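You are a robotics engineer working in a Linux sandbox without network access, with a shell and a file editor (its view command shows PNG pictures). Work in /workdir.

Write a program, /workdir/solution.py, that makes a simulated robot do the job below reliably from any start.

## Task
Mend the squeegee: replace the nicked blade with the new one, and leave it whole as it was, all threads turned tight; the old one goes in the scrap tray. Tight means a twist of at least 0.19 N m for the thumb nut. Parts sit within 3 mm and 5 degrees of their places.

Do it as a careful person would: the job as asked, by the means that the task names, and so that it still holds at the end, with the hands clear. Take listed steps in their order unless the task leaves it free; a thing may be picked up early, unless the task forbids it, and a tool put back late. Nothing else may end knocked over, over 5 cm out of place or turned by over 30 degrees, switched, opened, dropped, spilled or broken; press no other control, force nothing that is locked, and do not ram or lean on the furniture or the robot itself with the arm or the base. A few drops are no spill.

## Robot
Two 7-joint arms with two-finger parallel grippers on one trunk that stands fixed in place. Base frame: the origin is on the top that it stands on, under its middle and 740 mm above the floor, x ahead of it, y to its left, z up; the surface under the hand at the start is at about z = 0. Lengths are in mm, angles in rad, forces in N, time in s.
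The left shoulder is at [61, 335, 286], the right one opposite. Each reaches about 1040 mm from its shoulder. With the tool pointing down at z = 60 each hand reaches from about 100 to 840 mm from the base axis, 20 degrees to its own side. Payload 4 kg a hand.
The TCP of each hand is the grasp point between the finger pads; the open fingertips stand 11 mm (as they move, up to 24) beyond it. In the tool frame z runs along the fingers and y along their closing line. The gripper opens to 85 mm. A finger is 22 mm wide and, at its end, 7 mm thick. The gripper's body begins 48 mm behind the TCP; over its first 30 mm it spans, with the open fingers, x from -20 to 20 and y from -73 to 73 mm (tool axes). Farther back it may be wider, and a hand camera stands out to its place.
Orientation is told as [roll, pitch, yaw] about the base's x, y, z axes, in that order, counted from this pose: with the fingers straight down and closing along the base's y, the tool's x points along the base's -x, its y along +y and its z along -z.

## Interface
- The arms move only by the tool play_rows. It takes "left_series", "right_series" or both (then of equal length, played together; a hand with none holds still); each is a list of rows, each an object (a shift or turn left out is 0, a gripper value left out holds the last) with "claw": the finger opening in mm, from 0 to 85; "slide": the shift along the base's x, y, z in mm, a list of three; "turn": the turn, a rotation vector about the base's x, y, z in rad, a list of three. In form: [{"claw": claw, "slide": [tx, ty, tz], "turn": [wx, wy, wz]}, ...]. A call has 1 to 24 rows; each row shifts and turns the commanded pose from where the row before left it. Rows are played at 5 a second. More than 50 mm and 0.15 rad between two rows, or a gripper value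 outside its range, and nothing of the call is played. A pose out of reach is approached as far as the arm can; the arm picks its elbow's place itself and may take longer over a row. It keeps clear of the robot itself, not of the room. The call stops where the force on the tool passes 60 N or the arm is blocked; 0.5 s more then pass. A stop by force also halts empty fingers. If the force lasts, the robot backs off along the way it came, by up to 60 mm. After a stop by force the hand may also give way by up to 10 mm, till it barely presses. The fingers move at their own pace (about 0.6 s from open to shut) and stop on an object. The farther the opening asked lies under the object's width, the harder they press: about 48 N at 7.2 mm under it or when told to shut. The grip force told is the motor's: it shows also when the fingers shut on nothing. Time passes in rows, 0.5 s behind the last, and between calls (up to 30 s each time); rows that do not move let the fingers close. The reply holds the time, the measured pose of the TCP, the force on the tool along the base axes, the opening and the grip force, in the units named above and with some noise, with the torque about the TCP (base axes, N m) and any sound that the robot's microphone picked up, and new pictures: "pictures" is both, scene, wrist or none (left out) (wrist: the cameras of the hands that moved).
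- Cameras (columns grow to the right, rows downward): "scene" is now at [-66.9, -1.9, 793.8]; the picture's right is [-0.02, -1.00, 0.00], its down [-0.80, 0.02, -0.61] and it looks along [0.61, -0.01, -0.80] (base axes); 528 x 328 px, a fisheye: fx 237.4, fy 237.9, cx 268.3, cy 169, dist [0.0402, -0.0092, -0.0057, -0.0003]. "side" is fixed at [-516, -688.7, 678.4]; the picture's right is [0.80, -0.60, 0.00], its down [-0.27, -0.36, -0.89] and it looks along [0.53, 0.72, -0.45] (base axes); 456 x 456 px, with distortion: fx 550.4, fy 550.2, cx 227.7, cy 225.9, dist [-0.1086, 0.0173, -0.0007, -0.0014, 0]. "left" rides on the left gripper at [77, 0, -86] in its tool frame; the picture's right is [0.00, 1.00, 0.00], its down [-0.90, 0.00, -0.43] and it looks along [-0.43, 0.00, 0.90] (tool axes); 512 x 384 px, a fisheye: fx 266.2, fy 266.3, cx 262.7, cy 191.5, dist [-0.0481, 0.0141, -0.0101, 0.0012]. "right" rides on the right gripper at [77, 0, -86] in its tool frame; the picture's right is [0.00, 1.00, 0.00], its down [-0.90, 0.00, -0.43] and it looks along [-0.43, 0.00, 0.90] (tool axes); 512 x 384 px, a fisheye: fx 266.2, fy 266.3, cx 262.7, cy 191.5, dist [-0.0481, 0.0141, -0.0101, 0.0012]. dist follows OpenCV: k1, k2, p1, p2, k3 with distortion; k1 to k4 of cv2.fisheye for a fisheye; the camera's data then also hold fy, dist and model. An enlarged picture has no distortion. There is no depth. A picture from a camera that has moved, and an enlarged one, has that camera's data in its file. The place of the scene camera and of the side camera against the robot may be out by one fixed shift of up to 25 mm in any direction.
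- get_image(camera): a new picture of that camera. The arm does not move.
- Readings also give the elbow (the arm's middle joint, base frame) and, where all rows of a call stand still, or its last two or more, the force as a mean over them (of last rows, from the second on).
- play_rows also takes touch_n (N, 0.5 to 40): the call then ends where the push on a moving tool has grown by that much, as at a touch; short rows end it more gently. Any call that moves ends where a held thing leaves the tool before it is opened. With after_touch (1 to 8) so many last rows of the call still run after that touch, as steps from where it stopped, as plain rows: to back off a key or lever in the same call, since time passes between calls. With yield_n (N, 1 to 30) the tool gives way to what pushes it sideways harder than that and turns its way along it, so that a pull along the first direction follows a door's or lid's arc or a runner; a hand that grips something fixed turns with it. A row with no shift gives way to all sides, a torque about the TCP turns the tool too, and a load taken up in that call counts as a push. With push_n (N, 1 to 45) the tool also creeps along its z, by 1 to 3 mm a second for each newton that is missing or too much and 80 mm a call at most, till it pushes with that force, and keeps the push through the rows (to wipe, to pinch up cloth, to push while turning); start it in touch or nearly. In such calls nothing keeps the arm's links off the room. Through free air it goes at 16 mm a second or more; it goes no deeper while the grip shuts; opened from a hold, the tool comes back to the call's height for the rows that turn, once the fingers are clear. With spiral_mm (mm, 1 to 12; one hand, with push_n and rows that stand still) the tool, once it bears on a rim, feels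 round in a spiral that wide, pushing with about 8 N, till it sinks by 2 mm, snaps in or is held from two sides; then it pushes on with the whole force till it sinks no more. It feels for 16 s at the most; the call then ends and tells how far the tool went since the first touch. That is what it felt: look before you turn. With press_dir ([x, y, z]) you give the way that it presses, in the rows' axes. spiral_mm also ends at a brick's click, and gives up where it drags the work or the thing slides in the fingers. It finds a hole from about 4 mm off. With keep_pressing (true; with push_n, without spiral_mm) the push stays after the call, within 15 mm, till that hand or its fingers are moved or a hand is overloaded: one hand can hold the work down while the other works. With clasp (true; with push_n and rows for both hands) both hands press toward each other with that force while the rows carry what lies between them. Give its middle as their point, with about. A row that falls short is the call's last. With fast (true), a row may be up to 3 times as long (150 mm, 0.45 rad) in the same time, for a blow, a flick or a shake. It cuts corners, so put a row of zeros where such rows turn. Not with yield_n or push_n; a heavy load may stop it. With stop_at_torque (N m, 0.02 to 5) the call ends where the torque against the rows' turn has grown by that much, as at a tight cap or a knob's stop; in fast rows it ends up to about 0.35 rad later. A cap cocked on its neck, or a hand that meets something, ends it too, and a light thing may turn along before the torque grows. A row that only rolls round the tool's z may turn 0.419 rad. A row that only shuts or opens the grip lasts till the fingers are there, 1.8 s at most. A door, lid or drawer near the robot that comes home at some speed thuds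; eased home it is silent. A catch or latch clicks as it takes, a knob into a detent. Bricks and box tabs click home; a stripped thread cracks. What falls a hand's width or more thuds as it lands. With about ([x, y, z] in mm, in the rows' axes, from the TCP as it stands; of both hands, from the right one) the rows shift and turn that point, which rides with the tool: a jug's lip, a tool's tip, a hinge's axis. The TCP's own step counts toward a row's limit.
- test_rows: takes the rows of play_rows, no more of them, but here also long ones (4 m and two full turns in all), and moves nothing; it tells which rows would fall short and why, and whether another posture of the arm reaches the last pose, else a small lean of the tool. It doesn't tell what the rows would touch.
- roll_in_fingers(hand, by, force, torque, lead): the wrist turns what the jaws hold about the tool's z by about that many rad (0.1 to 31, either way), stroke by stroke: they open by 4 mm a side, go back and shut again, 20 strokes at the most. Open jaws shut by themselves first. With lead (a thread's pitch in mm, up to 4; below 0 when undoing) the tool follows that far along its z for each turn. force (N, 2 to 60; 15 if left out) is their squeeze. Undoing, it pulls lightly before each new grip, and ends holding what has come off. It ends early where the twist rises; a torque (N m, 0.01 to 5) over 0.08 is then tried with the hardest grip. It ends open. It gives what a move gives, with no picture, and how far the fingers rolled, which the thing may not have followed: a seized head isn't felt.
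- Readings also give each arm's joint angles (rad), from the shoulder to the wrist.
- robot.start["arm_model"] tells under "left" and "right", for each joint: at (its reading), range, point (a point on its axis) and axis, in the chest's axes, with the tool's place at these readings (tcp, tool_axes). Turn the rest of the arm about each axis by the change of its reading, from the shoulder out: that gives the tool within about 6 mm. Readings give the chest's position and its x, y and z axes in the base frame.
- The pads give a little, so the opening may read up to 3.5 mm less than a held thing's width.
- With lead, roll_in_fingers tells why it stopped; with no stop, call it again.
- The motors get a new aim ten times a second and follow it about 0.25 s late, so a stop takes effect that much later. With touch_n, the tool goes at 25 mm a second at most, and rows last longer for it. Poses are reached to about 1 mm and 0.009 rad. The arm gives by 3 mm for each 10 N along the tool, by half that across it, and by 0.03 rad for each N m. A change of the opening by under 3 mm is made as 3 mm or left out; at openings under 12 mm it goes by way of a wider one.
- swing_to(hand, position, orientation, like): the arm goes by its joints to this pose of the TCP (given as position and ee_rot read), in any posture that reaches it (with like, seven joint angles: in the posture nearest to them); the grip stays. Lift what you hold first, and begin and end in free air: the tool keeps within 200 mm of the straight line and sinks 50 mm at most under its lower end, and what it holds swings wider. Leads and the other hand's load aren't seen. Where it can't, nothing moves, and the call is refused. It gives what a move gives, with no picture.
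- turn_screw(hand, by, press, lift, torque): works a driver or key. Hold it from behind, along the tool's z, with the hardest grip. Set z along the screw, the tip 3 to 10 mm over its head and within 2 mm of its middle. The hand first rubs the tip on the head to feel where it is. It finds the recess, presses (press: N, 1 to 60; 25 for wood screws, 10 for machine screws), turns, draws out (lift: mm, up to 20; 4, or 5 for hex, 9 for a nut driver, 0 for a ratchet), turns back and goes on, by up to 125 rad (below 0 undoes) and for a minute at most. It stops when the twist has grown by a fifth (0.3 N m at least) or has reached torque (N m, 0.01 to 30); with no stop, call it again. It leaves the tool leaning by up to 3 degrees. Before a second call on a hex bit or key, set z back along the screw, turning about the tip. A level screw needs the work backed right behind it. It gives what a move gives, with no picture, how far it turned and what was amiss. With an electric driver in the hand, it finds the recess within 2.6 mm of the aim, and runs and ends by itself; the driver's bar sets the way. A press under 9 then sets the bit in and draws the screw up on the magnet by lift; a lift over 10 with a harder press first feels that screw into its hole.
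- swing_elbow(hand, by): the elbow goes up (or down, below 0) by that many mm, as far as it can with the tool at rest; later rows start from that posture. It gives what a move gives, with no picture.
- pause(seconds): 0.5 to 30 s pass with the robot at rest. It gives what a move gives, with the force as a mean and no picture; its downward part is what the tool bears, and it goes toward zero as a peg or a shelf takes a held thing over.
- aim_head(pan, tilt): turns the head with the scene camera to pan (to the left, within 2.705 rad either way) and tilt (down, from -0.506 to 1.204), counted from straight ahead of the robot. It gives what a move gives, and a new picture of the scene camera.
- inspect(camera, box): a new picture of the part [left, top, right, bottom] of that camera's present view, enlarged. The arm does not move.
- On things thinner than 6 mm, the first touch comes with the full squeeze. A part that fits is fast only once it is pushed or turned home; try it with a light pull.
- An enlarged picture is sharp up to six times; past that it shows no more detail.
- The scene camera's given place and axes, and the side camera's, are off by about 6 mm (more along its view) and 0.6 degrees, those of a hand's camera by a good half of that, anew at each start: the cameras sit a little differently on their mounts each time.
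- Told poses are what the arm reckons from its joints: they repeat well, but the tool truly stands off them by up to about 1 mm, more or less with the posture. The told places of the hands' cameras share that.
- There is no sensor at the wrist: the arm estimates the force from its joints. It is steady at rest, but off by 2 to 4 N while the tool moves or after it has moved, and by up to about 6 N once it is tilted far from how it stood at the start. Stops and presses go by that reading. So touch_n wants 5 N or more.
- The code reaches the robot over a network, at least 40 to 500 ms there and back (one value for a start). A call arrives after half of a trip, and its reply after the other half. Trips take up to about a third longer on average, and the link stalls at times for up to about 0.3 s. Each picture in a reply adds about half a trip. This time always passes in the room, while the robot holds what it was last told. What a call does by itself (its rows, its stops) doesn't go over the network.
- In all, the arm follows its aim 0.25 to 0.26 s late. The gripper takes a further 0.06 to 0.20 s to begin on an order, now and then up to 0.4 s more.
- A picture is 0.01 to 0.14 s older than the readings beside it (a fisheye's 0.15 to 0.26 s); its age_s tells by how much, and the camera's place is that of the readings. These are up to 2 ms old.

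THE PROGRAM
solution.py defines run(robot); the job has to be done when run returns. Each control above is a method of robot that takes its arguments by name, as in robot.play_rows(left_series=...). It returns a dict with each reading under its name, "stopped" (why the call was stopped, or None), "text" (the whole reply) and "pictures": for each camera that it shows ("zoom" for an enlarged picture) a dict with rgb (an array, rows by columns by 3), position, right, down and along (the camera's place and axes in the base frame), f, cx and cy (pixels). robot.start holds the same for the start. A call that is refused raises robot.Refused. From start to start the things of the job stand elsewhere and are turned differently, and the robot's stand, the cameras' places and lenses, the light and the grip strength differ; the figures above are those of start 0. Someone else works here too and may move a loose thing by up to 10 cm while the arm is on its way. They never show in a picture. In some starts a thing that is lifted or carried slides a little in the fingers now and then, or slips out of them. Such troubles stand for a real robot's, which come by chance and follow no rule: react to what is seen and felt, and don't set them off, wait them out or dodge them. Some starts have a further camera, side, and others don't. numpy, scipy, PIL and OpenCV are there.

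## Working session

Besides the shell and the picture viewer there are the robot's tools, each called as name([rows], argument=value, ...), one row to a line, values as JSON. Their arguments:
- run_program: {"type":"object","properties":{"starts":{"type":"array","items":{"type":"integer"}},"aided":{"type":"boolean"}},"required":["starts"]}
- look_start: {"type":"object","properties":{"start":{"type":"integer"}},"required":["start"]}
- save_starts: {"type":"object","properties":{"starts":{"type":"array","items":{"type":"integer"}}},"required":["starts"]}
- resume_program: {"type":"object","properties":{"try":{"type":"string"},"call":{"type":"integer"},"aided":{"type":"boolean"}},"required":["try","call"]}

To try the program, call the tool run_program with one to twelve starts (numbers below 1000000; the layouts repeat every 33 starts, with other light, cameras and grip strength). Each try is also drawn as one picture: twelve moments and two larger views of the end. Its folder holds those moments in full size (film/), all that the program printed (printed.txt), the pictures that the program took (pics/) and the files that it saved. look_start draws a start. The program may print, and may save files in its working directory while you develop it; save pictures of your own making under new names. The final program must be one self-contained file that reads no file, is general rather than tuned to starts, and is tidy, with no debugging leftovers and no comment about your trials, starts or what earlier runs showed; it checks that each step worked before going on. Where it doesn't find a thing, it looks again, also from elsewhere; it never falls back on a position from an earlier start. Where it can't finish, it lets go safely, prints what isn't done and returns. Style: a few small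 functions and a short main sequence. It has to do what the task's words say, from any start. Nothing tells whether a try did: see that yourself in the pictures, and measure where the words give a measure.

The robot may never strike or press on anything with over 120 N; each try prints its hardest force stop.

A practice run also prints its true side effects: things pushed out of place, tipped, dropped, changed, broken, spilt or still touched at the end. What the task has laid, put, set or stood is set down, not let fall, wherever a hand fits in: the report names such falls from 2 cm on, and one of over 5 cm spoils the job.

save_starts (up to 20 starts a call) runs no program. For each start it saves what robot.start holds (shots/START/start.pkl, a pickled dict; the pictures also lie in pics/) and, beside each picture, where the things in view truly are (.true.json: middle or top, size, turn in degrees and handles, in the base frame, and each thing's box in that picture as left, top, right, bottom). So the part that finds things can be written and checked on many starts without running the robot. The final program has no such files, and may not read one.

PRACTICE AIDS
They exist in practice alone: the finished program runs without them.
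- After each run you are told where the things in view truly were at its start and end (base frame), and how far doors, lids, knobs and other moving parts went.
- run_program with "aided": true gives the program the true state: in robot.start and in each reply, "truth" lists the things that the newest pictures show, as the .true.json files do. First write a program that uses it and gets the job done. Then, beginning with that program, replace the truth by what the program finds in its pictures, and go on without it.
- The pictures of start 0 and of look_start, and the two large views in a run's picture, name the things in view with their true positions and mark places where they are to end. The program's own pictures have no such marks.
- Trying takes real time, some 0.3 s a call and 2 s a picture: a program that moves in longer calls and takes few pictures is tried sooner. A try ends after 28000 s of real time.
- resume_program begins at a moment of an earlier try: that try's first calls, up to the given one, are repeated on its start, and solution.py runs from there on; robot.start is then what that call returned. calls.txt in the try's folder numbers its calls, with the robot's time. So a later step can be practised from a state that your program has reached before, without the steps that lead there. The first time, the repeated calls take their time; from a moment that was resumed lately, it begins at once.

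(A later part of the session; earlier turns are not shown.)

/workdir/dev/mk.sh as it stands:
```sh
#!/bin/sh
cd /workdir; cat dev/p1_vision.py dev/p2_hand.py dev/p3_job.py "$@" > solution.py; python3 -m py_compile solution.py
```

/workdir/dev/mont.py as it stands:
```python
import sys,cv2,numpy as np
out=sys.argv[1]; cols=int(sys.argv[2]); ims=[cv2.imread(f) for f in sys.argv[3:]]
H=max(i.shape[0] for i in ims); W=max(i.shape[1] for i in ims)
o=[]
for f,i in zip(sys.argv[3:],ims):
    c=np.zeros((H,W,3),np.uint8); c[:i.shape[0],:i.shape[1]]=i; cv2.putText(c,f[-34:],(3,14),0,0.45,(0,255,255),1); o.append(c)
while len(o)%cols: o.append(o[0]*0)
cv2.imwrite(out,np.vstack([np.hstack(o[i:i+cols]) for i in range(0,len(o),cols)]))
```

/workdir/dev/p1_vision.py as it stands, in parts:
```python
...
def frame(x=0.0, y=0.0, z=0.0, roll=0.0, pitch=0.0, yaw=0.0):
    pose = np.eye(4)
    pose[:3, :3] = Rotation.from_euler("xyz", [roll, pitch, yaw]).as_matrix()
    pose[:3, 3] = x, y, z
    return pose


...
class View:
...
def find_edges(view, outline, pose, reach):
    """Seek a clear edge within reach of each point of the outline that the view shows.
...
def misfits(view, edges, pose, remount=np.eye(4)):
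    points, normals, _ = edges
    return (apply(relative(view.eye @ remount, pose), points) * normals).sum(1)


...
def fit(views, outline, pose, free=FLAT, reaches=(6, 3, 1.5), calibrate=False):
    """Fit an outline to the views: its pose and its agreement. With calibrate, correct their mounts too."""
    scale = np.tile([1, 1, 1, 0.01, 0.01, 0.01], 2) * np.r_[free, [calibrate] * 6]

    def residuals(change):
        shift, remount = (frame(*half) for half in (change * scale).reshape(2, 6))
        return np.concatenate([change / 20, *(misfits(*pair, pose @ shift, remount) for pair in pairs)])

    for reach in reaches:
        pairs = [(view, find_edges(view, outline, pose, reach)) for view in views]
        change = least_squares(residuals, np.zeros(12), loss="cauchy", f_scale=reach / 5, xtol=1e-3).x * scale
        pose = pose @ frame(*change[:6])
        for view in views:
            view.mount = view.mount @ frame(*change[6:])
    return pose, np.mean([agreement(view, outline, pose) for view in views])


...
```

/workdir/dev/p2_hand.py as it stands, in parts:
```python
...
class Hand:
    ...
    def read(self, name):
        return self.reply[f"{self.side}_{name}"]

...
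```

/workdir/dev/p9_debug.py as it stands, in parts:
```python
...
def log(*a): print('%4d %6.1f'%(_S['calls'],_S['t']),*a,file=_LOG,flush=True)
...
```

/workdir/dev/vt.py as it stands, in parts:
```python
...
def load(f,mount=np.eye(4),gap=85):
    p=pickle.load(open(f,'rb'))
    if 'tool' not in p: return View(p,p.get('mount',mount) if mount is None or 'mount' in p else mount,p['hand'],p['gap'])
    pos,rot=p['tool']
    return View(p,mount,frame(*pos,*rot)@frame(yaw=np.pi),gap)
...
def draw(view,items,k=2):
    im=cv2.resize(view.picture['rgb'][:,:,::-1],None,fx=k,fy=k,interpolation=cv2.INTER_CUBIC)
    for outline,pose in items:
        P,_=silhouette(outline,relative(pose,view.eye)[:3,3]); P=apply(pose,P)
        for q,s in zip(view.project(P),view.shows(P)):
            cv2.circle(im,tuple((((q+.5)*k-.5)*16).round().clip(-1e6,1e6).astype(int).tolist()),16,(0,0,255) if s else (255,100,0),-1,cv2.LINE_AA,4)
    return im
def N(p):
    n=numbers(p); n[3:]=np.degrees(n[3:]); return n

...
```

```bash
cd /workdir/runs; ls -d 018*; grep -v '        \. ' 018_start6/log.txt | cut -c1-190 | awk '$2>=90' | head -70
```

```text
018_start0
018_start1
018_start2
018_start3
018_start4
018_start5
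018_start6
018_start8
  44   93.6    spot v012 scrap tray [ 371.8 -335. ] 272.00 -> (0.76,[373.2 -348.4 0.0 0.0 0.0 28.0]) 
  50  101.8    fit (v013,v014)  [373.2 -348.4 0.0 0.0 0.0 28.0] [1 1 0 0 0 1] (10,6,3,1.50) False -> ([370.0 -350.6 0.0 0.0 0.0 27.1],0.82) 
  50  101.8    fit (v013,v014)  [373.2 -348.4 0.0 0.0 0.0 -152.0] [1 1 0 0 0 1] (10,6,3,1.50) False -> ([370.0 -350.6 0.0 0.0 0.0 -152.9],0.80) 
  50  101.8    fit (v013,v014)  [370.0 -350.6 0.0 0.0 0.0 27.1] [1 1 0 0 0 1] (3,1.50) False -> ([370.0 -350.5 0.0 0.0 0.0 27.1],0.82) 
  50  101.8    measure scrap tray [373.2 -348.4 0.0 0.0 0.0 28.0] -> True 
  50  101.8 >> locate new blade
  53  107.4    spot v015 new blade [246.5 364. ] 250.00 -> (0.78,[236.8 346.9 12.0 0.0 0.0 30.0]) 
  59  116.3    fit (v016,v017)  [236.8 346.9 12.0 0.0 0.0 30.0] [1 1 1 1 0 1] (10,6,3,1.50) False -> ([235.6 343.3 12.4 0.2 0.0 29.3],0.94) 
  59  116.3    fit (v016,v017)  [214.3 333.9 12.0 0.0 0.0 -150.0] [1 1 1 1 0 1] (10,6,3,1.50) False -> ([213.0 330.5 12.4 -0.3 -0.0 -150.7],0.72) 
  59  116.3    fit (v016,v017)  [235.6 343.3 12.4 0.2 0.0 29.3] [1 1 1 1 0 1] (3,1.50) False -> ([235.6 343.3 12.4 0.2 0.0 29.3],0.95) 
  59  116.3    measure new blade [236.8 346.9 12.0 0.0 0.0 30.0] -> True 
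  59  116.3 >> attempt take_off first nut
  59  116.3 >> take_off first nut
  59  116.3 >> find first nut
  59  116.3 >> locate handle
  62  120.2    spot v018 handle [236.3  22.7] 250.00 -> (0.79,[236.8 25.1 0.0 0.0 0.0 -12.0]) 
  68  128.2    fit (v019,v020)  [236.8 25.1 0.0 0.0 0.0 -12.0] [1 1 0 0 0 1] (10,6,3,1.50) False -> ([236.2 22.5 0.0 0.0 0.0 -12.1],0.97) 
  68  128.2    fit (v019,v020)  [236.8 25.1 0.0 0.0 0.0 168.0] [1 1 0 0 0 1] (10,6,3,1.50) False -> ([236.1 22.5 0.0 0.0 0.0 167.9],0.76) 
  68  128.2    fit (v019,v020)  [236.2 22.5 0.0 0.0 0.0 -12.1] [1 1 0 0 0 1] (3,1.50) False -> ([236.2 22.5 0.0 0.0 0.0 -12.1],0.98) 
  68  128.2    measure handle [236.8 25.1 0.0 0.0 0.0 -12.0] -> True 
  68  128.2 >> unscrew first nut
  74  137.2    fit (v021,v022)  [223.2 -38.1 29.0 0.0 0.0 -12.1] [1 1 1 0 0 0] (10,6,3,1.50) False -> ([223.4 -37.9 29.9 0.0 0.0 -12.1],0.99) 
  74  137.2    fit (v021,v022)  [223.2 -38.1 29.0 0.0 0.0 167.9] [1 1 1 0 0 0] (10,6,3,1.50) False -> ([223.4 -37.9 29.8 0.0 0.0 167.9],0.99) 
  74  137.2    fit (v021,v022)  [223.4 -37.9 29.9 0.0 0.0 -12.1] [1 1 1 0 0 0] (3,1.50) False -> ([223.4 -37.9 29.8 0.0 0.0 -12.1],1.00) 
  74  137.2    measure first nut [223.2 -38.1 29.0 0.0 0.0 -12.1] -> True 
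  74  137.2    standoff first nut -> 0.76 
  74  137.2 >> run_nut first nut 5.94
  74  137.2 >> straddle first nut -2.07
  76  145.1    feel right [223.4 -37.9 57.0 0.0 0.0 -57.4] -> 0.10 
  77  159.2       TRUE thumb nut 250,84,36 y-12 t0; thumb nut 223,-38,37 y224 t0; nicked blade 224,26,16 y-12 t0
  78  173.7       TRUE thumb nut 223,-38,38 y102 t0
  79  188.0       TRUE thumb nut 223,-37,38 y-23 t0
  80  202.2       TRUE thumb nut 223,-37,39 y213 t0
  81  216.9       TRUE thumb nut 223,-37,40 y90 t0
  82  231.3       TRUE thumb nut 223,-37,40 y-33 t0; nicked blade 223,26,16 y-12 t0
  83  246.1       TRUE squeegee handle 268,16,18 y-12 t0; thumb nut 250,84,36 y-12 t0; thumb nut 223,-37,41 y203 t0
  84  260.2       TRUE thumb nut 249,84,36 y-12 t0; thumb nut 223,-37,42 y77 t0
  85  274.6       TRUE clamp bar 236,24,25 y-12 t0; thumb nut 223,-37,42 y-46 t0
  92  284.0    fit (v023,v024)  [223.4 -37.9 29.8 0.0 0.0 -12.1] [1 1 1 0 0 0] (10,6,3,1.50) False -> ([222.5 -37.0 35.5 0.0 0.0 -12.1],0.98) 
  92  284.0    fit (v023,v024)  [223.4 -37.9 29.8 0.0 0.0 167.9] [1 1 1 0 0 0] (10,6,3,1.50) False -> ([222.5 -37.0 35.4 0.0 0.0 167.9],0.95) 
  92  284.0    fit (v023,v024)  [222.5 -37.0 35.5 0.0 0.0 -12.1] [1 1 1 0 0 0] (3,1.50) False -> ([222.6 -37.0 35.5 0.0 0.0 -12.1],0.98) 
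  92  284.0    measure first nut [223.4 -37.9 29.8 0.0 0.0 -12.1] -> True 
  92  284.0    standoff first nut -> 6.52 
  92  284.0 >> set_aside first nut
  92  284.0    free_places first nut ->  
  93  284.0    reaches right [222.6 -37.0 71.1 0.0 0.0 77.9] [222.6 -37.0 60.6 0.0 0.0 77.9] [222.6 -37.0 71.1 0.0 0.0 77.9] [397.6 -15.5 71.1 0.0 0.0 77.9] [397.6 -15.5 25.1 0.0 0.0 77.9] -
  93  284.0 >> pick right first nut [0.0 0.0 25.1 0.0 0.0 90.0]
  96  287.3    fit (v025)  [222.6 -37.0 35.5 0.0 0.0 -12.1]  -> ([222.5 -36.9 35.5 0.0 0.0 20.4],0.88) 
  98  291.6    feel right [222.5 -36.9 60.6 0.0 0.0 110.4] -> -0.42 
 100  294.3       TRUE squeegee handle 268,15,26 y-12 t4; clamp bar 236,22,32 y-12 t4; thumb nut 249,83,39 y-12 t4; thumb nut 223,-37,53 y-47 t4; nicked blade 223,24,23 y-12 t4
 100  294.3    take first nut  -> [397.6 -15.5 0.0 0.0 0.0 -12.1] 
 100  294.3 >> came_off first nut
 101  295.5         pause F [-0.9, 2.0, -5.7] T [-0.37, 0.29, 0.13]
 101  295.5       TRUE thumb nut 222,-37,53 y-47 t3
 102  295.5    fit (v026)  [221.4 -37.7 45.8 -0.1 0.3 20.4] [1 1 0 0 0 0] -> ([222.3 -37.7 45.8 -0.1 0.3 20.4],0.75) 
 102  295.5    fit (v026)  [236.2 22.5 0.0 0.0 0.0 -12.1]  -> ([237.0 24.0 0.0 0.0 0.0 -13.0],0.46) 
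 102  295.5 !!! TROUBLE came_off the handle is not where it should be
 102  295.5 >> recover 
 103  296.6       TRUE squeegee handle 268,15,28 y-12 t5; clamp bar 236,22,34 y-12 t5; thumb nut 249,83,40 y-12 t5; thumb nut 223,-37,56 y-48 t5; nicked blade 223,24,25 y-12 t5
 103  296.6    free_places first nut ->  
 104  299.8       TRUE squeegee handle 386,51,24 y39 t3; clamp bar 360,31,32 y39 t3; thumb nut 321,80,41 y39 t3; thumb nut 399,-16,52 y-82 t4; nicked blade 350,23,24 y39 t3; leaflet 557,102,
 105  301.9       TRUE squeegee handle 385,53,18 y39 t0; clamp bar 359,32,25 y39 t0; thumb nut 321,81,36 y39 t0; thumb nut 398,-16,42 y-83 t0; nicked blade 349,24,16 y39 t0; leaflet 561,105,
 105  301.9    feel right [397.7 -15.7 19.7 0.0 -0.3 77.9] -> 39.62 
 105  301.9    lower right [397.6 -15.5 0.0 0.0 0.0 -12.1] -> 34.62 
 106  303.2    feel right [398.6 -16.0 22.7 0.0 -0.3 77.8] -> 36.62 
 106  303.2 >> release right
 109  306.7 >> park right
 111  313.4 >> take_off first nut
 111  313.4 >> find first nut
 111  313.4 >> locate first nut
```

```bash
cd /workdir/runs; for s in 0 1 2 3 4 5 8; do echo == $s; grep -E 'standoff|run_nut|TROUBLE|swing' 018_start$s/log.txt | cut -c1-150 | head -16; done
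```

```text
== 0
   5   13.3    swing [340.1, -739.8, 329.8] [-0.374, 0.627, 1.173, 1.225, -0.569, 1.635, 0.431]
  63  124.6    swing [340.2, 739.7, 329.5] [-0.859, 0.447, 0.195, 1.213, -0.086, 1.487, 0.04]
  78  147.7    standoff first nut -> 0.09 
  78  147.7 >> run_nut first nut 6.61
  97  308.4    standoff first nut -> 6.49 
 126  349.4    standoff second nut -> 0.37 
 126  349.4 >> run_nut second nut 6.33
 145  384.5    standoff second nut -> 0.86 
 145  384.5 !!! TROUBLE unscrew the second nut is still on its thread
 149  393.8    swing [340.5, -739.7, 330.5] [-0.375, 0.63, 1.183, 1.22, -0.579, 1.644, 0.433]
 164  417.1    standoff second nut -> 0.58 
 164  417.1 >> run_nut second nut 6.12
 184  466.9    standoff second nut -> 1.32 
 184  466.9 !!! TROUBLE unscrew the second nut is still on its thread
 188  475.8    swing [340.0, -740.8, 330.0] [-0.374, 0.63, 1.185, 1.225, -0.579, 1.637, 0.438]
 203  498.1    standoff second nut -> 0.88 
== 1
  77  146.9    standoff first nut -> -0.10 
  77  146.9 >> run_nut first nut 6.80
  98  314.1    standoff first nut -> 5.68 
 127  355.4    standoff second nut -> -0.40 
 127  355.4 >> run_nut second nut 7.10
 149  530.1    standoff second nut -> 5.68 
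 189  603.2    swing [340.3, -740.3, 329.9] [-0.37, 0.63, 1.185, 1.225, -0.576, 1.635, 0.433]
 220  648.6 !!! TROUBLE bring the scrap tray is not where it should be
 222  654.4 !!! TROUBLE lower the nicked blade is not in the fingers
 254  707.9 !!! TROUBLE bring the scrap tray is not where it should be
 267  740.8    swing [340.7, 739.6, 329.8] [-0.873, 0.45, 0.164, 1.204, -0.068, 1.494, 0.03]
 296  798.3 !!! TROUBLE bring the nicked blade is not in the fingers
== 2
  25   60.8    swing [340.6, 740.1, 329.4] [-0.864, 0.454, 0.183, 1.201, -0.079, 1.499, 0.038]
  62  130.6    swing [340.4, -740.2, 330.2] [-0.374, 0.627, 1.18, 1.225, -0.574, 1.635, 0.428]
  77  153.7    standoff first nut -> 0.43 
  77  153.7 >> run_nut first nut 6.27
  95  307.0    standoff first nut -> 6.12 
 124  353.0    standoff second nut -> 0.16 
 124  353.0 >> run_nut second nut 6.54
 143  513.6    standoff second nut -> 5.84 
 194  603.6    swing [340.2, -739.2, 329.9] [-0.367, 0.628, 1.189, 1.23, -0.578, 1.634, 0.436]
 259  718.4    swing [340.3, -740.3, 330.2] [-0.375, 0.621, 1.168, 1.225, -0.567, 1.63, 0.422]
 331  830.7    standoff first nut -> 6.54 
 331  830.7 >> run_nut first nut -7.04
 351 1003.4    standoff first nut -> 0.56 
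 405 1083.1    standoff second nut -> 6.23 
 405 1083.1 >> run_nut second nut -6.73
 424 1248.7    standoff second nut -> -0.23 
== 3
  25   63.5    swing [340.5, 739.8, 330.7] [-0.867, 0.447, 0.18, 1.208, -0.08, 1.491, 0.033]
  44  107.0    swing [340.3, -739.7, 330.2] [-0.377, 0.625, 1.171, 1.223, -0.571, 1.637, 0.428]
  79  170.9    standoff first nut -> 0.58 
  79  170.9 >> run_nut first nut 6.12
  98  324.2    standoff first nut -> 6.44 
 127  369.9    standoff second nut -> -0.17 
 127  369.9 >> run_nut second nut 6.87
 147  538.2    standoff second nut -> 6.38 
 217  660.1 !!! TROUBLE bring the scrap tray is not where it should be
 257  742.5 !!! TROUBLE bring the scrap tray is not where it should be
 268  775.6    swing [339.9, 740.2, 330.0] [-0.883, 0.45, 0.157, 1.203, -0.07, 1.496, 0.033]
 298  830.0 !!! TROUBLE bring the scrap tray is not where it should be
== 4
  25   69.1    swing [339.9, 739.6, 329.7] [-0.869, 0.45, 0.173, 1.206, -0.073, 1.494, 0.035]
  76  168.3    standoff first nut -> 0.14 
  76  168.3 >> run_nut first nut 6.56
  95  333.6    standoff first nut -> 5.99 
 124  386.8    standoff second nut -> -0.25 
 124  386.8 >> run_nut second nut 6.95
 144  560.5    standoff second nut -> 6.36 
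 325  882.3    standoff first nut -> 6.06 
 325  882.3 >> run_nut first nut -6.56
 345 1048.8    standoff first nut -> -0.26 
 399 1138.0    standoff second nut -> 5.97 
 399 1138.0 >> run_nut second nut -6.47
 418 1300.5    standoff second nut -> -0.18 
== 5
   4   12.4    swing [340.7, -740.3, 329.9] [-0.372, 0.627, 1.175, 1.225, -0.569, 1.632, 0.431]
  90  177.2    standoff first nut -> -0.18 
  90  177.2 >> run_nut first nut 6.88
 109  344.7    standoff first nut -> 5.86 
 138  388.1    standoff second nut -> -0.12 
 138  388.1 >> run_nut second nut 6.82
 158  556.7    standoff second nut -> 5.71 
 230  682.3 !!! TROUBLE bring the scrap tray is not where it should be
 269  752.3 !!! TROUBLE bring the scrap tray is not where it should be
 307  825.4 !!! TROUBLE bring the scrap tray is not where it should be
== 8
  25   63.7    swing [339.6, 740.1, 330.3] [-0.864, 0.447, 0.185, 1.21, -0.077, 1.491, 0.035]
  78  157.2    standoff first nut -> 0.96 
  78  157.2 >> run_nut first nut 5.74
  98  300.4    standoff first nut -> 6.09 
 113  319.9 !!! TROUBLE set_down the first nut does not go down to its place
 144  363.4 !!! TROUBLE set_down the first nut does not go down to its place
 175  410.4 !!! TROUBLE set_down the first nut does not go down to its place
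```

```bash
cd /workdir/runs; awk '$1>=126 && $1<=140' 018_start0/log.txt | cut -c1-260 | head -30;  awk '$1>=164 && $1<=172' 018_start0/log.txt | grep -v fit | cut -c1-260 | head -20
```

```text
 126  349.4    fit (v030,v031)  [167.2 245.4 29.0 0.0 0.0 25.5] [1 1 1 0 0 0] (10,6,3,1.50) False -> ([167.4 245.3 29.4 0.0 0.0 25.5],0.99) 
 126  349.4    fit (v030,v031)  [167.2 245.4 29.0 0.0 0.0 -154.5] [1 1 1 0 0 0] (10,6,3,1.50) False -> ([167.4 245.3 29.5 0.0 0.0 -154.5],0.99) 
 126  349.4    fit (v030,v031)  [167.4 245.3 29.4 0.0 0.0 25.5] [1 1 1 0 0 0] (3,1.50) False -> ([167.4 245.3 29.4 0.0 0.0 25.5],0.99) 
 126  349.4    measure second nut [167.2 245.4 29.0 0.0 0.0 25.5] -> True 
 126  349.4    standoff second nut -> 0.37 
 126  349.4 >> run_nut second nut 6.33
 126  349.4 >> straddle second nut -1.99
 127  354.3         . r 20  [167.5, 245.8, 78.1] [0.002, 0.0, 2.546] F [0.2, -0.1, 0.2] Tz 0.08 gap 36.5 0.1 j [ 1.5  0.9  0.2 -1.9] 
 128  356.9         . r 10 {'touch_n': 7} [167.1, 246.3, 55.5] [0.002, 0.0, 2.544] F [0.2, -0.1, 4.0] Tz 0.21 gap 36.5 0.0 j [ 1.5  0.9  0.2 -1.9] 
 128  356.9    feel right [167.4 245.3 57.0 0.0 0.0 -34.3] -> -1.50 
 129  362.3         . r 24 {'push_n': 11, 'stop_at_torque': 0.9} [167.7, 245.2, 57.1] [-0.002, 0.002, -1.358] F [1.0, -7.6, 12.8] Tz 0.16 gap 25.6 47.6 j [ 1.2  0.9 -0.4  0.1] 
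 129  362.3       EXTRA play_rows {'right hand out of reach, approached as far as the arm can': "row 8 (row 8: the arm would meet the robot's body; short by 0.0 mm and 0.14 rad)"}
 129  362.3       TRUE squeegee handle 224,204,18 y25 t0; clamp bar 194,190,25 y25 t0; thumb nut 168,246,37 y162 t0; nicked blade 182,184,16 y25 t0
 130  363.7         . r 24 {'push_n': 11, 'stop_at_torque': 0.9} [167.7, 245.3, 57.1] [-0.002, 0.002, -1.333] F [-0.1, -7.5, 9.2] Tz 0.07 gap 25.6 47.3 j [ 1.2  0.9 -0.4  0.2] 
 130  363.7       EXTRA play_rows {'right hand out of reach, approached as far as the arm can': "row 2 (row 2: the arm would meet the robot's body; short by 0.0 mm and 0.332 rad)"}
 130  363.7       TRUE thumb nut 168,246,37 y163 t0
 131  365.0         . r 24 {'push_n': 11, 'stop_at_torque': 0.9} [167.7, 245.4, 57.1] [-0.002, 0.002, -1.307] F [0.1, -8.8, 10.1] Tz 0.23 gap 25.6 46.8 j [ 1.2  0.9 -0.4  0.2] 
 131  365.0       EXTRA play_rows {'right hand out of reach, approached as far as the arm can': "row 2 (row 2: the arm would meet the robot's body; short by 0.0 mm and 0.332 rad)"}
 131  365.0       TRUE thumb nut 168,246,37 y165 t0
 132  366.4         . r 24 {'push_n': 11, 'stop_at_torque': 0.9} [167.8, 245.5, 57.1] [-0.002, 0.002, -1.279] F [-0.5, -7.2, 10.3] Tz 0.28 gap 25.6 47.9 j [ 1.2  0.9 -0.4  0.2] 
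 132  366.4       EXTRA play_rows {'right hand out of reach, approached as far as the arm can': "row 2 (row 2: the arm would meet the robot's body; short by 0.0 mm and 0.332 rad)"}
 132  366.4       TRUE thumb nut 168,246,37 y166 t0
 133  368.7         . r 24 {'push_n': 11, 'stop_at_torque': 0.9} [167.8, 245.6, 57.1] [-0.003, 0.003, -1.227] F [-0.3, -6.2, 9.9] Tz 0.14 gap 25.6 48.0 j [1.4 0.9 0.  0.5] 
 133  368.7       EXTRA play_rows {'right hand out of reach, approached as far as the arm can': "row 2 (row 2: the arm would meet the robot's body; short by 0.0 mm and 0.314 rad)"}
 133  368.7       TRUE thumb nut 168,246,37 y169 t0; thumb nut 283,18,8 y239 t0
 134  370.1         . r 24 {'push_n': 11, 'stop_at_torque': 0.9} [167.8, 245.7, 57.1] [-0.004, 0.004, -1.145] F [1.0, -6.4, 12.3] Tz -0.01 gap 25.6 47.3 j [ 1.4  0.9 -0.   0.6] 
 134  370.1       EXTRA play_rows {'right hand out of reach, approached as far as the arm can': "row 2 (row 2: the arm would meet the robot's body; short by 0.0 mm and 0.279 rad)"}
 134  370.1       TRUE thumb nut 168,246,37 y174 t0
 135  371.4         . r 24 {'push_n': 11, 'stop_at_torque': 0.9} [167.8, 245.7, 57.1] [-0.004, 0.004, -1.145] F [1.1, -5.6, 10.7] Tz -0.01 gap 25.6 47.7 j [ 1.4  0.9 -0.   0.6] 
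 135  371.4       EXTRA play_rows {'right hand out of reach, approached as far as the arm can': "row 2 (row 2: the arm would meet the robot's body; short by 0.0 mm and 0.367 rad)"}
 164  417.1    measure second nut [167.3 246.5 29.0 0.0 0.0 25.4] -> True 
 164  417.1    standoff second nut -> 0.58 
 164  417.1 >> run_nut second nut 6.12
 164  417.1 >> straddle second nut -2.14
 165  422.3         . r 21  [166.3, 248.3, 80.0] [0.002, 0.002, 2.39] F [0.4, -2.3, 1.8] Tz 0.21 gap 35.5 0.1 j [ 1.6  0.9  0.4 -1.9] 
 166  425.1         . r 11 {'touch_n': 7} [166.3, 248.1, 58.1] [0.002, 0.002, 2.393] F [-1.2, -2.1, 3.3] Tz 0.2 gap 35.5 0.0 j [ 1.6  0.9  0.4 -1.9] 
 166  425.1    feel right [167.7 246.4 57.0 0.0 0.0 -42.8] -> 1.10 
 167  430.6         . r 24 {'push_n': 11, 'stop_at_torque': 0.9} [168.1, 246.5, 58.4] [0.004, -0.003, -1.422] F [-1.2, -7.6, 10.0] Tz 0.21 gap 25.3 47.7 j [ 1.3  0.9 -0.2  0.2] 
 167  430.6       EXTRA play_rows {'right hand out of reach, approached as far as the arm can': "row 8 (row 8: the arm would meet the robot's body; short by 0.0 mm and 0.262 rad)"}
 167  430.6       TRUE squeegee handle 224,206,18 y25 t0; clamp bar 194,192,25 y25 t0; thumb nut 168,248,37 y-45 t0; nicked blade 182,186,16 y25 t0
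 168  431.9         . r 24 {'push_n': 11, 'stop_at_torque': 0.9} [168.1, 246.6, 58.4] [0.004, -0.002, -1.4] F [0.6, -7.3, 11.0] Tz 0.16 gap 25.3 47.9 j [ 1.3  0.9 -0.2  0.2] 
 168  431.9       EXTRA play_rows {'right hand out of reach, approached as far as the arm can': "row 2 (row 2: the arm would meet the robot's body; short by 0.0 mm and 0.367 rad)"}
 168  431.9       TRUE thumb nut 168,248,37 y-43 t0
 169  434.5         . r 24 {'push_n': 11, 'stop_at_torque': 0.9} [168.2, 246.9, 58.3] [-0.002, 0.0, -1.374] F [-0.4, -5.9, 10.7] Tz 0.25 gap 25.3 48.0 j [1.5 0.9 0.3 0.6] 
 169  434.5       EXTRA play_rows {'right hand out of reach, approached as far as the arm can': "row 2 (row 2: the arm would meet the robot's body; short by 0.0 mm and 0.367 rad)"}
 169  434.5       TRUE thumb nut 168,248,37 y-42 t0; nicked blade 182,187,16 y25 t0
 170  435.9         . r 24 {'push_n': 11, 'stop_at_torque': 0.9} [168.1, 247.0, 58.3] [-0.002, 0.0, -1.374] F [-0.3, -5.4, 9.8] Tz 0.23 gap 25.3 47.3 j [1.5 0.9 0.3 0.6] 
 170  435.9       EXTRA play_rows {'right hand out of reach, approached as far as the arm can': "row 2 (row 2: the arm would meet the robot's body; short by 0.0 mm and 0.384 rad)"}
 171  437.3         . r 24 {'push_n': 11, 'stop_at_torque': 0.9} [168.1, 247.0, 58.4] [-0.002, 0.0, -1.374] F [-0.5, -6.2, 11.4] Tz 0.23 gap 25.3 47.9 j [1.5 0.9 0.3 0.6] 
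 171  437.3       EXTRA play_rows {'right hand out of reach, approached as far as the arm can': "row 2 (row 2: the arm would meet the robot's body; short by 0.0 mm and 0.384 rad)"}
```

```bash
cd /workdir/runs; awk '$1>=208 && $1<=232' 018_start1/log.txt | grep -v reaches | cut -c1-230 | head -50
```

```text
 208  629.1 >> pick left nicked blade [-13.0 0.0 21.2 0.0 0.0 -90.0]
 209  632.0         . l 9  [261.1, 41.8, 87.7] [-0.002, -0.002, 1.835] F [1.7, -1.1, 0.3] Tz 0.29 gap 66.4 0.1 j [-1.6 -0.6 -2.2  1.2] 
 211  633.1    fit (v047)  [273.5 45.1 12.0 0.0 0.0 15.2]  -> ([273.3 45.4 12.0 0.0 0.0 15.2],0.93) 
 212  634.6         . l 3  [261.4, 42.7, 52.8] [-0.002, -0.002, 1.838] F [1.0, 0.6, 0.4] Tz 0.25 gap 66.4 0.0 j [-1.6 -0.7 -2.3  1.3] 
 213  637.2         . l 10 {'touch_n': 7} [260.7, 41.9, 33.5] [-0.002, -0.002, 1.838] F [0.4, 0.3, -0.5] Tz 0.33 gap 66.4 0.0 j [-1.7 -0.7 -2.3  1.3] 
 213  637.2    feel left [260.8 42.0 33.2 0.0 0.0 -74.8] -> 0.32 
 214  638.5         . l 2  [260.7, 41.9, 33.6] [-0.002, -0.002, 1.838] F [0.2, -0.1, -0.3] Tz 0.22 gap 56.0 40.9 j [-1.7 -0.7 -2.3  1.3] 
 215  640.9         . l 9  [261.0, 42.2, 67.9] [-0.002, -0.002, 1.838] F [0.9, -0.4, -0.5] Tz -0.15 gap 56.0 40.8 j [-1.6 -0.7 -2.2  1.2] 
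 215  640.9       TRUE nicked blade 261,43,51 y15 t1
 215  640.9    take nicked blade ([249.3 -288.0 4.0 0.0 0.0 8.0],[223.6 -291.7 4.0 0.0 0.0 -172.0]) -> [249.3 -288.0 4.0 0.0 0.0 8.0] 
 215  640.9 >> came_off nicked blade
 216  642.0       TRUE nicked blade 261,43,50 y15 t1
 217  642.0    fit (v048)  [273.6 45.8 46.0 0.0 0.0 15.2] [1 1 1 1 0 1] -> ([273.7 46.4 46.3 -0.2 -0.0 15.2],0.93) 
 217  642.0    fit (v048)  [273.5 45.1 0.0 0.0 0.0 15.2]  -> ([274.3 45.8 0.0 0.0 0.0 15.5],0.87) 
 218  647.5         . l 23  [236.2, -291.2, 67.5] [-0.005, 0.0, 1.718] F [0.3, -1.7, -1.7] Tz 0.09 gap 56.0 41.5 j [-1.6 -1.1 -2.3  0.5] 
 218  647.5       TRUE nicked blade 236,-291,50 y8 t0
 219  648.6       TRUE nicked blade 236,-290,50 y8 t0
 220  648.6    fit (v049)  [249.0 -288.4 46.3 -0.2 -0.2 7.9] [1 1 1 1 0 1] -> ([248.9 -288.6 46.3 -0.2 -0.2 7.9],0.93) 
 220  648.6    fit (v049)  [236.4 -289.8 0.0 0.0 0.0 8.0]  -> ([275.5 -567.4 0.0 0.0 0.0 8.0],0.00) 
 220  648.6 !!! TROUBLE bring the scrap tray is not where it should be
 220  648.6 >> recover 
 221  649.6         . l 1  [235.8, -291.0, 71.2] [-0.005, -0.002, 1.711] F [0.7, -2.8, -1.8] Tz -0.07 gap 56.0 40.1 j [-1.6 -1.1 -2.3  0.5] 
 221  649.6       TRUE nicked blade 236,-291,54 y8 t0
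 221  649.6    free_places nicked blade ->  
 222  654.4         . l 24  [312.6, 8.0, 68.8] [-0.002, 0.0, 1.477] F [2.4, -1.3, 0.3] Tz 0.09 gap 41.2 0.0 j [-1.7 -0.7 -2.3  1.5] stopped in row 21 (left hand): the held thing left the tool; the commanded pose is now the measure
 222  654.4       TRUE nicked blade 316,-16,38 y-11 t9
 222  654.4 !!! TROUBLE lower the nicked blade is not in the fingers
 223  655.6         . l 3  [312.2, 8.1, 72.7] [-0.003, 0.0, 1.475] F [1.8, -0.8, -0.1] Tz 0.06 gap 52.4 0.0 j [-1.7 -0.7 -2.3  1.5] 
 223  655.6 >> park left
 224  657.6         . l 7  [312.0, 8.1, 200.7] [-0.003, 0.0, 1.475] F [1.1, -0.3, -0.8] Tz -0.04 gap 52.4 0.0 j [-1.6 -0.5 -2.1  1.3] 
 225  662.7         . l 20  [340.5, 740.2, 330.1] [0.004, -0.002, -2.138] F [-0.4, -1.1, -0.5] Tz 0.18 gap 52.4 0.0 j [-1.4  0.5 -0.7 -0.3] 
 225  662.7 >> scrap nicked blade
 225  662.7 >> locate scrap tray
 226  668.1         . l 23  [232.4, -276.8, 249.6] [-0.002, 0.0, 1.845] F [0.8, -1.4, 0.2] Tz 0.05 gap 85.1 0.0 j [-1.6 -1.  -2.   0.4] 
 228  669.2    spot v050 scrap tray [ 236.4 -289.8] 272.00 -> (0.81,[236.1 -287.4 0.0 0.0 0.0 8.0]) 
 229  671.7         . l 6  [243.7, -275.5, 154.8] [0.0, 0.0, 1.042] F [-0.6, -0.8, 1.5] Tz 0.2 gap 85.1 0.0 j [-1.6 -1.1 -2.1  1.3] 
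 232  675.9         . l 12  [222.7, -281.1, 156.2] [0.004, 0.002, 2.649] F [0.5, -2.0, 1.0] Tz 0.0 gap 85.1 0.1 j [-1.5 -1.1 -1.9 -0.3] 
```

```bash
cd /workdir/runs; ls 018_start1 | grep -v pkl; cat > /workdir/dev/moved.py <<'E'
import sys,re,numpy as np
for d in sys.argv[1:]:
    last={}
    for l in open(d+'/log.txt'):
        if 'TRUE' not in l: continue
        for m in re.finditer(r'(squeegee handle|blade rest|scrap tray|leaflet) (-?\d+),(-?\d+),(-?\d+) y(-?\d+)',l):
            p=np.array([int(m[i]) for i in (2,3,5)])
            if m[1] in last and abs(p-last[m[1]]).max()>4: print(d,l[:12],m[1],last[m[1]],p)
            last[m[1]]=p
E
python3 /workdir/dev/moved.py 018_start[0-5] 01[4-7]*/ 2>&1 | head -30; awk '$1>=290 && $1<=298' 018_start1/log.txt | grep -v reaches | cut -c1-230 | head -20
```

```text
calls.txt
film
film.png
log.txt
pics
printed.txt
solution.py
018_start0    5   13.3  leaflet [495 228   7] [  604 -1012     0]
018_start0    8   26.0  leaflet [  604 -1012     0] [495 228   7]
018_start0    8   26.0  leaflet [495 228   7] [  604 -1012     0]
018_start0    9   27.1  leaflet [  604 -1012     0] [495 228   7]
018_start0    9   27.1  leaflet [495 228   7] [  604 -1012     0]
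018_start0   10   27.1  leaflet [  604 -1012     0] [495 228   7]
018_start0   10   27.1  leaflet [495 228   7] [  604 -1012     0]
018_start0   11   31.6  leaflet [  604 -1012     0] [495 228   7]
018_start0   11   31.6  leaflet [495 228   7] [  604 -1012     0]
018_start0   12   32.7  leaflet [  604 -1012     0] [495 228   7]
018_start0   12   32.7  leaflet [495 228   7] [  604 -1012     0]
018_start0   13   32.7  leaflet [  604 -1012     0] [495 228   7]
018_start0   13   32.7  leaflet [495 228   7] [  604 -1012     0]
018_start0   14   35.7  leaflet [  604 -1012     0] [495 228   7]
018_start0   14   35.7  leaflet [495 228   7] [  604 -1012     0]
018_start0   15   36.8  leaflet [  604 -1012     0] [495 228   7]
018_start0   15   36.8  leaflet [495 228   7] [  604 -1012     0]
018_start0   16   36.8  leaflet [  604 -1012     0] [495 228   7]
018_start0   16   36.8  leaflet [495 228   7] [  604 -1012     0]
018_start0   17   40.0  leaflet [  604 -1012     0] [495 228   7]
018_start0   17   40.0  leaflet [495 228   7] [  604 -1012     0]
018_start0   18   41.1  leaflet [  604 -1012     0] [495 228   7]
018_start0   18   41.1  leaflet [495 228   7] [  604 -1012     0]
018_start0   19   41.1  leaflet [  604 -1012     0] [495 228   7]
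018_start0   19   41.1  leaflet [495 228   7] [  604 -1012     0]
018_start0   20   44.2  leaflet [  604 -1012     0] [495 228   7]
018_start0   20   44.2  leaflet [495 228   7] [  604 -1012     0]
018_start0   21   45.3  leaflet [  604 -1012     0] [495 228   7]
018_start0   21   45.3  leaflet [495 228   7] [  604 -1012     0]
018_start0   22   45.3  leaflet [  604 -1012     0] [495 228   7]
 290  778.8         . l 3  [434.8, 469.5, 40.9] [0.0, 0.003, 1.128] F [0.5, -1.7, 1.2] Tz 0.21 gap 66.1 0.1 j [-0.9  0.8 -0.8  1.5] 
 291  781.4         . l 10 {'touch_n': 7} [435.1, 470.0, 20.7] [0.0, 0.004, 1.129] F [-0.8, -2.5, 0.5] Tz 0.39 gap 66.1 0.0 j [-0.9  0.9 -0.8  1.5] 
 291  781.4    feel left [434.1 469.4 20.9 0.0 0.0 -115.4] -> -0.24 
 292  782.6         . l 2  [434.9, 469.9, 20.5] [0.001, 0.001, 1.128] F [-0.4, -3.0, 0.8] Tz 0.26 gap 56.0 40.7 j [-0.9  0.9 -0.8  1.5] 
 292  782.6       TRUE nicked blade 434,469,5 y-25 t0
 293  785.6         . l 12  [435.0, 469.6, 66.5] [0.0, 0.002, 1.129] F [0.1, -0.2, -1.8] Tz -0.03 gap 56.0 41.6 j [-0.9  0.8 -0.9  1.6] 
 293  785.6       TRUE nicked blade 434,469,50 y-25 t0
 293  785.6    take nicked blade ([248.7 -287.5 4.0 0.0 0.0 7.9],[222.9 -291.1 4.0 0.0 0.0 -172.1]) -> [248.7 -287.5 4.0 0.0 0.0 7.9] 
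 293  785.6 >> came_off nicked blade
 294  791.1         . l 24  [346.3, 126.5, 66.2] [0.002, -0.002, 1.386] F [1.8, -0.8, -1.1] Tz 0.13 gap 56.0 40.7 j [ 0.1  0.6 -0.7  0.4] 
 294  791.1       TRUE nicked blade 347,126,50 y-11 t0
 295  796.6         . l 24  [257.2, -216.8, 66.7] [0.002, 0.002, 1.65] F [1.1, -0.1, -0.9] Tz 0.1 gap 56.0 40.6 j [ 0.9  1.  -0.6 -0.1] 
 295  796.6       TRUE nicked blade 258,-218,51 y5 t0
 296  798.3         . l 5  [239.7, -284.7, 66.0] [0.004, -0.002, 1.705] F [1.6, 0.2, -1.0] Tz 0.16 gap 40.9 0.1 j [ 1.1  1.1 -0.6 -0.1] stopped in row 5 (left hand): the held thing left the tool; the commanded pose is now the meas
 296  798.3       TRUE nicked blade 257,-262,22 y8 t7
 296  798.3 !!! TROUBLE bring the nicked blade is not in the fingers
 296  798.3 >> recover 
 297  799.5         . l 3  [239.8, -284.9, 70.4] [0.002, 0.0, 1.705] F [2.6, -0.4, -0.9] Tz -0.07 gap 52.0 0.1 j [ 1.1  1.1 -0.6 -0.1] 
 297  799.5 >> park left
 298  801.5         . l 7  [239.7, -284.9, 199.4] [0.004, 0.0, 1.705] F [0.8, 0.1, -0.7] Tz 0.13 gap 52.0 0.1 j [ 1.1  1.  -0.6 -0.1] 
```

```bash
cd /workdir/runs; sed -i 's/if m\[1\] in last and abs(p-last\[m\[1\]\]).max()>4/if m[1] in last and abs(p-last[m[1]]).max()>250: continue\n            if m[1] in last and abs(p-last[m[1]]).max()>4/' /workdir/dev/moved.py; python3 /workdir/dev/moved.py 018_start[0-5] 01[4-7]*/ 2>&1 | head -12; for s in 1 3 5 2 4; do echo == $s; grep -E '>> pick|>> release|left the tool' 018_start$s/log.txt | awk '{ if ($4=="pick") {t=$2; n=$6" "$7} else printf "%s %.0f %s; ", n, $2-t-9, ($4=="release"?"":"SLIP") } END {print ""}'; done; cat 018_start1/printed.txt
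```

```text
016_start7/   20 1148.0  squeegee handle [353 -10  30] [298 -45  93]
017_start7/   72 1261.5  squeegee handle [349 -12  34] [375 -13  12]
017_start7/   88 1303.8  squeegee handle [379 -12   9] [389 -16   4]
017_start7/   92 1316.8  squeegee handle [387 -13   4] [409 -27  -9]
017_start7/   94 1321.5  squeegee handle [409 -27  -9] [411 -20  -9]
017_start7/   95 1323.3  squeegee handle [411 -20  -9] [415 -11  -9]
== 1
first nut 10 ; second nut 11 ; clamp bar 14 ; nicked blade 16 SLIP; nicked blade 25 ; nicked blade 19 SLIP; 
== 3
first nut 12 ; second nut 13 ; clamp bar 15 ; nicked blade 30 ; nicked blade 32 ; nicked blade 32 ; 
== 5
first nut 12 ; second nut 12 ; clamp bar 14 ; nicked blade 24 ; nicked blade 24 ; nicked blade 23 ; 
== 2
first nut 14 ; second nut 14 ; clamp bar 16 ; nicked blade 20 ; new blade 14 ; clamp bar 17 ; first nut 13 ; second nut 13 ; 
== 4
first nut 16 ; second nut 14 ; clamp bar 16 ; nicked blade 21 ; new blade 16 ; clamp bar 18 ; first nut 13 ; second nut 15 ; 
the scrap tray is not where it should be; trying again
the scrap tray is not where it should be; trying again
the nicked blade is not in the fingers; trying again
Not done: scrap nicked blade
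Not done: mount new blade
Not done: mount clamp bar
Not done: mount first nut
Not done: mount second nut
```

```bash
cd /workdir/runs; for s in 0 1 2 3 4 5 6 8; do echo == $s; grep -A5 '>> came_off .* nut' 018_start$s/log.txt | grep -E 'pause|fit' | grep -v '\[1 1 0 0 0 0\]' | head -4| cut -c1-150; done; python3 - <<'E'
import json,glob
for s in (0,1,2,3):
    seen={}
    for f in glob.glob(f'/workdir/shots/{s}/pics/*.true.json'):
        for t in json.load(open(f))['things']:
            if 'centre' in t and t['name'] in ('leaflet','blade rest'): seen[str(t['centre'])]=(t['name'],t['centre'],t.get('size'),t['foot_top_z'])
    print(s,list(seen.values()))
E
```

```text
== 0
 106  319.2         pause F [0.3, -0.9, 0.1] T [0.28, -0.04, -0.07]
 107  319.2    fit (v026)  [193.7 188.9 0.0 0.0 0.0 25.7]  -> ([194.1 189.2 0.0 0.0 0.0 25.6],0.81) 
== 1
 107  324.9         pause F [-1.5, 0.5, -2.5] T [-0.16, -0.14, -0.06]
 108  324.9    fit (v026)  [272.1 44.1 0.0 0.0 0.0 15.4]  -> ([273.0 44.2 0.0 0.0 0.0 15.2],0.90) 
 158  541.5         pause F [-1.1, 0.5, -3.4] T [0.09, -0.08, -0.07]
 159  541.5    fit (v035)  [272.8 44.5 0.0 0.0 0.0 15.1]  -> ([273.9 45.2 0.0 0.0 0.0 15.5],0.91) 
== 2
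 104  319.9         pause F [-0.6, 0.5, -0.9] T [-0.07, -0.03, -0.08]
 105  319.9    fit (v026)  [187.4 -100.7 0.0 0.0 0.0 -32.8]  -> ([186.7 -100.9 0.0 0.0 0.0 -32.7],0.83) 
 152  526.8         pause F [0.1, 0.1, -1.0] T [-0.15, 0.02, -0.1]
 153  526.8    fit (v035)  [187.3 -100.7 0.0 0.0 0.0 -32.8]  -> ([187.8 -102.0 0.0 0.0 0.0 -32.4],0.95) 
== 3
 107  336.4         pause F [-0.7, -1.2, -2.0] T [0.12, -0.39, -0.25]
 108  336.4    fit (v026)  [201.5 31.0 0.0 0.0 0.0 -20.0]  -> ([201.4 31.6 0.0 0.0 0.0 -20.5],0.73) 
 156  550.8         pause F [-0.3, -0.8, -2.5] T [0.25, 0.02, -0.35]
 157  550.8    fit (v035)  [201.6 31.9 0.0 0.0 0.0 -20.3]  -> ([201.3 32.9 0.0 0.0 0.0 -20.4],0.86) 
== 4
 104  350.1         pause F [1.2, 1.1, -0.4] T [-0.1, 0.26, -0.15]
 105  350.1    fit (v026)  [300.3 -101.8 0.0 0.0 0.0 -65.1]  -> ([300.8 -102.2 0.0 0.0 0.0 -65.5],0.83) 
 153  574.2         pause F [0.3, -0.3, -0.1] T [0.03, 0.17, -0.24]
 154  574.2    fit (v035)  [300.8 -102.0 0.0 0.0 0.0 -65.5]  -> ([301.7 -103.2 0.0 0.0 0.0 -65.0],0.87) 
== 5
 118  356.8         pause F [0.6, 0.2, -0.8] T [0.02, 0.17, -0.18]
 119  356.8    fit (v031)  [279.3 186.8 0.0 0.0 0.0 -49.9]  -> ([279.2 187.8 0.0 0.0 0.0 -49.9],0.86) 
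 167  569.1         pause F [0.3, 0.5, -1.4] T [-0.04, -0.02, -0.16]
 168  569.1    fit (v040)  [279.3 187.8 0.0 0.0 0.0 -50.0]  -> ([279.4 188.8 0.0 0.0 0.0 -49.8],0.77) 
== 6
 101  295.5         pause F [-0.9, 2.0, -5.7] T [-0.37, 0.29, 0.13]
 102  295.5    fit (v026)  [236.2 22.5 0.0 0.0 0.0 -12.1]  -> ([237.0 24.0 0.0 0.0 0.0 -13.0],0.46) 
== 8
 107  312.0         pause F [-1.5, 0.9, -6.4] T [-0.37, 0.24, -0.19]
 108  312.0    fit (v026)  [142.1 2.2 0.0 0.0 0.0 -9.8]  -> ([143.4 4.0 0.0 0.0 0.0 -10.3],0.51) 
0 [('leaflet', [495.0, 228.0, 133.0], [420.0, 193.0, 265.0], [0.0, 265.0]), ('blade rest', [242.0, 537.0, 6.0], [122.0, 70.0, 12.0], [0.0, 12.0])]
1 [('leaflet', [536.0, 135.0, 133.0], [420.0, 193.0, 265.0], [0.0, 265.0]), ('blade rest', [236.0, 302.0, 6.0], [122.0, 70.0, 12.0], [0.0, 12.0])]
2 [('leaflet', [486.0, -44.0, 133.0], [420.0, 193.0, 265.0], [0.0, 265.0]), ('blade rest', [220.0, 179.0, 6.0], [122.0, 70.0, 12.0], [0.0, 12.0])]
3 [('leaflet', [581.0, -22.0, 133.0], [420.0, 193.0, 265.0], [0.0, 265.0]), ('blade rest', [270.0, 279.0, 6.0], [122.0, 70.0, 12.0], [0.0, 12.0])]
```

```bash
cd /workdir/dev; python3 - <<'E'
import re
s=open('p1_vision.py').read()
old=s[s.index("    def residuals(change):"):s.index("        pose = pose @ frame(*change[:6])")]
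new='''    def residuals(change, soft):
        shift, remount = (frame(*half) for half in (change * scale).reshape(2, 6))
        gaps = np.concatenate([misfits(*pair, pose @ shift, remount) for pair in pairs])
        return np.r_[change / 20, soft * np.sign(gaps) * np.sqrt(np.log1p((gaps / soft) ** 2))]

    for reach in reaches:
        pairs = [(view, find_edges(view, outline, pose, reach)) for view in views]
        change = least_squares(residuals, np.zeros(12), args=(reach / 5,), xtol=1e-3).x * scale
'''
s=s.replace(old,new); open('p1_vision.py','w').write(s)
E
cd ../runs; grep -B2 'TROUBLE bring the scrap' 018_start[135]/log.txt | grep fit | cut -c1-170 | head -12
cat > /tmp/t.py <<'E'
import sys,re; sys.path.insert(0,'/workdir/dev')
from vt import *
def P(t): 
    n=np.array(t.split(),float); n[3:]=np.radians(n[3:]); return frame(*n)
for s in (1,3,5):
    L=open(f'/workdir/runs/018_start{s}/log.txt').read().split('\n')
    for i,l in enumerate(L):
        if 'TROUBLE bring the scrap' in l:
            v=re.search(r'v\d+',L[i-1])[0]; view=load(f'/workdir/runs/018_start{s}/{v}.pkl')
            old.pose=P(re.search(r'-> \(\[(.*?)\]',L[i-2])[1]); view.screens=[old]
            tray.pose=P(re.search(r'\[(.*?)\]',L[i-1])[1])
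            p,a=fit([view],tray.outline,tray.pose); print(s,v,N(p)-N(tray.pose),a)
            cv2.imwrite(f'/workdir/v/tr{s}.png',draw(view,[(tray.outline,p)],1))
E
python3 /tmp/t.py; cd ../v; python3 ../dev/mont.py m.png 3 tr1.png tr3.png tr5.png
```

```text
018_start1/log.txt- 220  648.6    fit (v049)  [249.0 -288.4 46.3 -0.2 -0.2 7.9] [1 1 1 1 0 1] -> ([248.9 -288.6 46.3 -0.2 -0.2 7.9],0.93) 
018_start1/log.txt- 220  648.6    fit (v049)  [236.4 -289.8 0.0 0.0 0.0 8.0]  -> ([275.5 -567.4 0.0 0.0 0.0 8.0],0.00) 
018_start1/log.txt- 254  707.9    fit (v057)  [249.6 -287.8 45.6 0.2 -0.2 7.9] [1 1 1 1 0 1] -> ([249.1 -287.7 45.2 0.0 -0.2 7.8],0.74) 
018_start1/log.txt- 254  707.9    fit (v057)  [236.5 -289.8 0.0 0.0 0.0 7.9]  -> ([274.3 -561.1 0.0 0.0 0.0 8.0],0.00) 
018_start3/log.txt- 217  660.1    fit (v049)  [234.8 -301.8 46.1 -0.2 -0.1 -11.8] [1 1 1 1 0 1] -> ([234.7 -301.6 46.0 -0.1 -0.1 -11.8],0.95) 
018_start3/log.txt- 217  660.1    fit (v049)  [222.1 -300.0 0.0 0.0 0.0 -11.7]  -> ([166.2 -569.4 0.0 0.0 0.0 -11.8],0.00) 
018_start3/log.txt- 257  742.5    fit (v057)  [236.6 -303.3 46.1 0.0 0.0 -11.8] [1 1 1 1 0 1] -> ([237.7 -303.6 46.2 0.1 -0.0 -11.8],0.95) 
018_start3/log.txt- 257  742.5    fit (v057)  [222.1 -299.5 0.0 0.0 0.0 -11.8]  -> ([162.8 -582.5 0.0 0.0 0.0 -11.8],0.00) 
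018_start3/log.txt- 298  830.0    fit (v065)  [234.4 -301.1 46.1 -0.1 -0.1 -11.6] [1 1 1 1 0 1] -> ([235.3 -300.4 45.8 -0.2 -0.1 -11.8],0.94) 
018_start3/log.txt- 298  830.0    fit (v065)  [222.4 -298.9 0.0 0.0 0.0 -11.6]  -> ([164.2 -581.0 0.0 0.0 0.0 -11.6],0.00) 
018_start5/log.txt- 230  682.3    fit (v054)  [159.7 -126.6 45.8 0.1 -0.1 -4.4] [1 1 1 1 0 1] -> ([159.6 -126.9 45.9 0.0 -0.1 -4.5],0.97) 
018_start5/log.txt- 230  682.3    fit (v054)  [146.8 -125.2 0.0 0.0 0.0 -4.5]  -> ([148.1 -126.5 0.0 0.0 0.0 -4.5],0.46) 
1 v049 [  1.96 -21.7    0.     0.     0.     0.06] 0.49230769230769234
1 v057 [  1.1  -15.34   0.     0.     0.     0.03] 0.5230769230769231
3 v049 [ -2.62 -14.25   0.     0.     0.    -1.09] 0.3492063492063492
3 v057 [ -3.26 -17.05   0.     0.     0.    -1.02] 0.3880597014925373
3 v065 [ -2.87 -17.87   0.     0.     0.    -0.35] 0.5238095238095238
5 v054 [ 1.38 -1.04  0.    0.    0.   -0.03] 0.5373134328358209
5 v062 [ -1.01 -22.9    0.     0.     0.    -0.06] 0.5
5 v070 [ -1.16 -22.46   0.     0.     0.    -1.05] 0.2962962962962963
```

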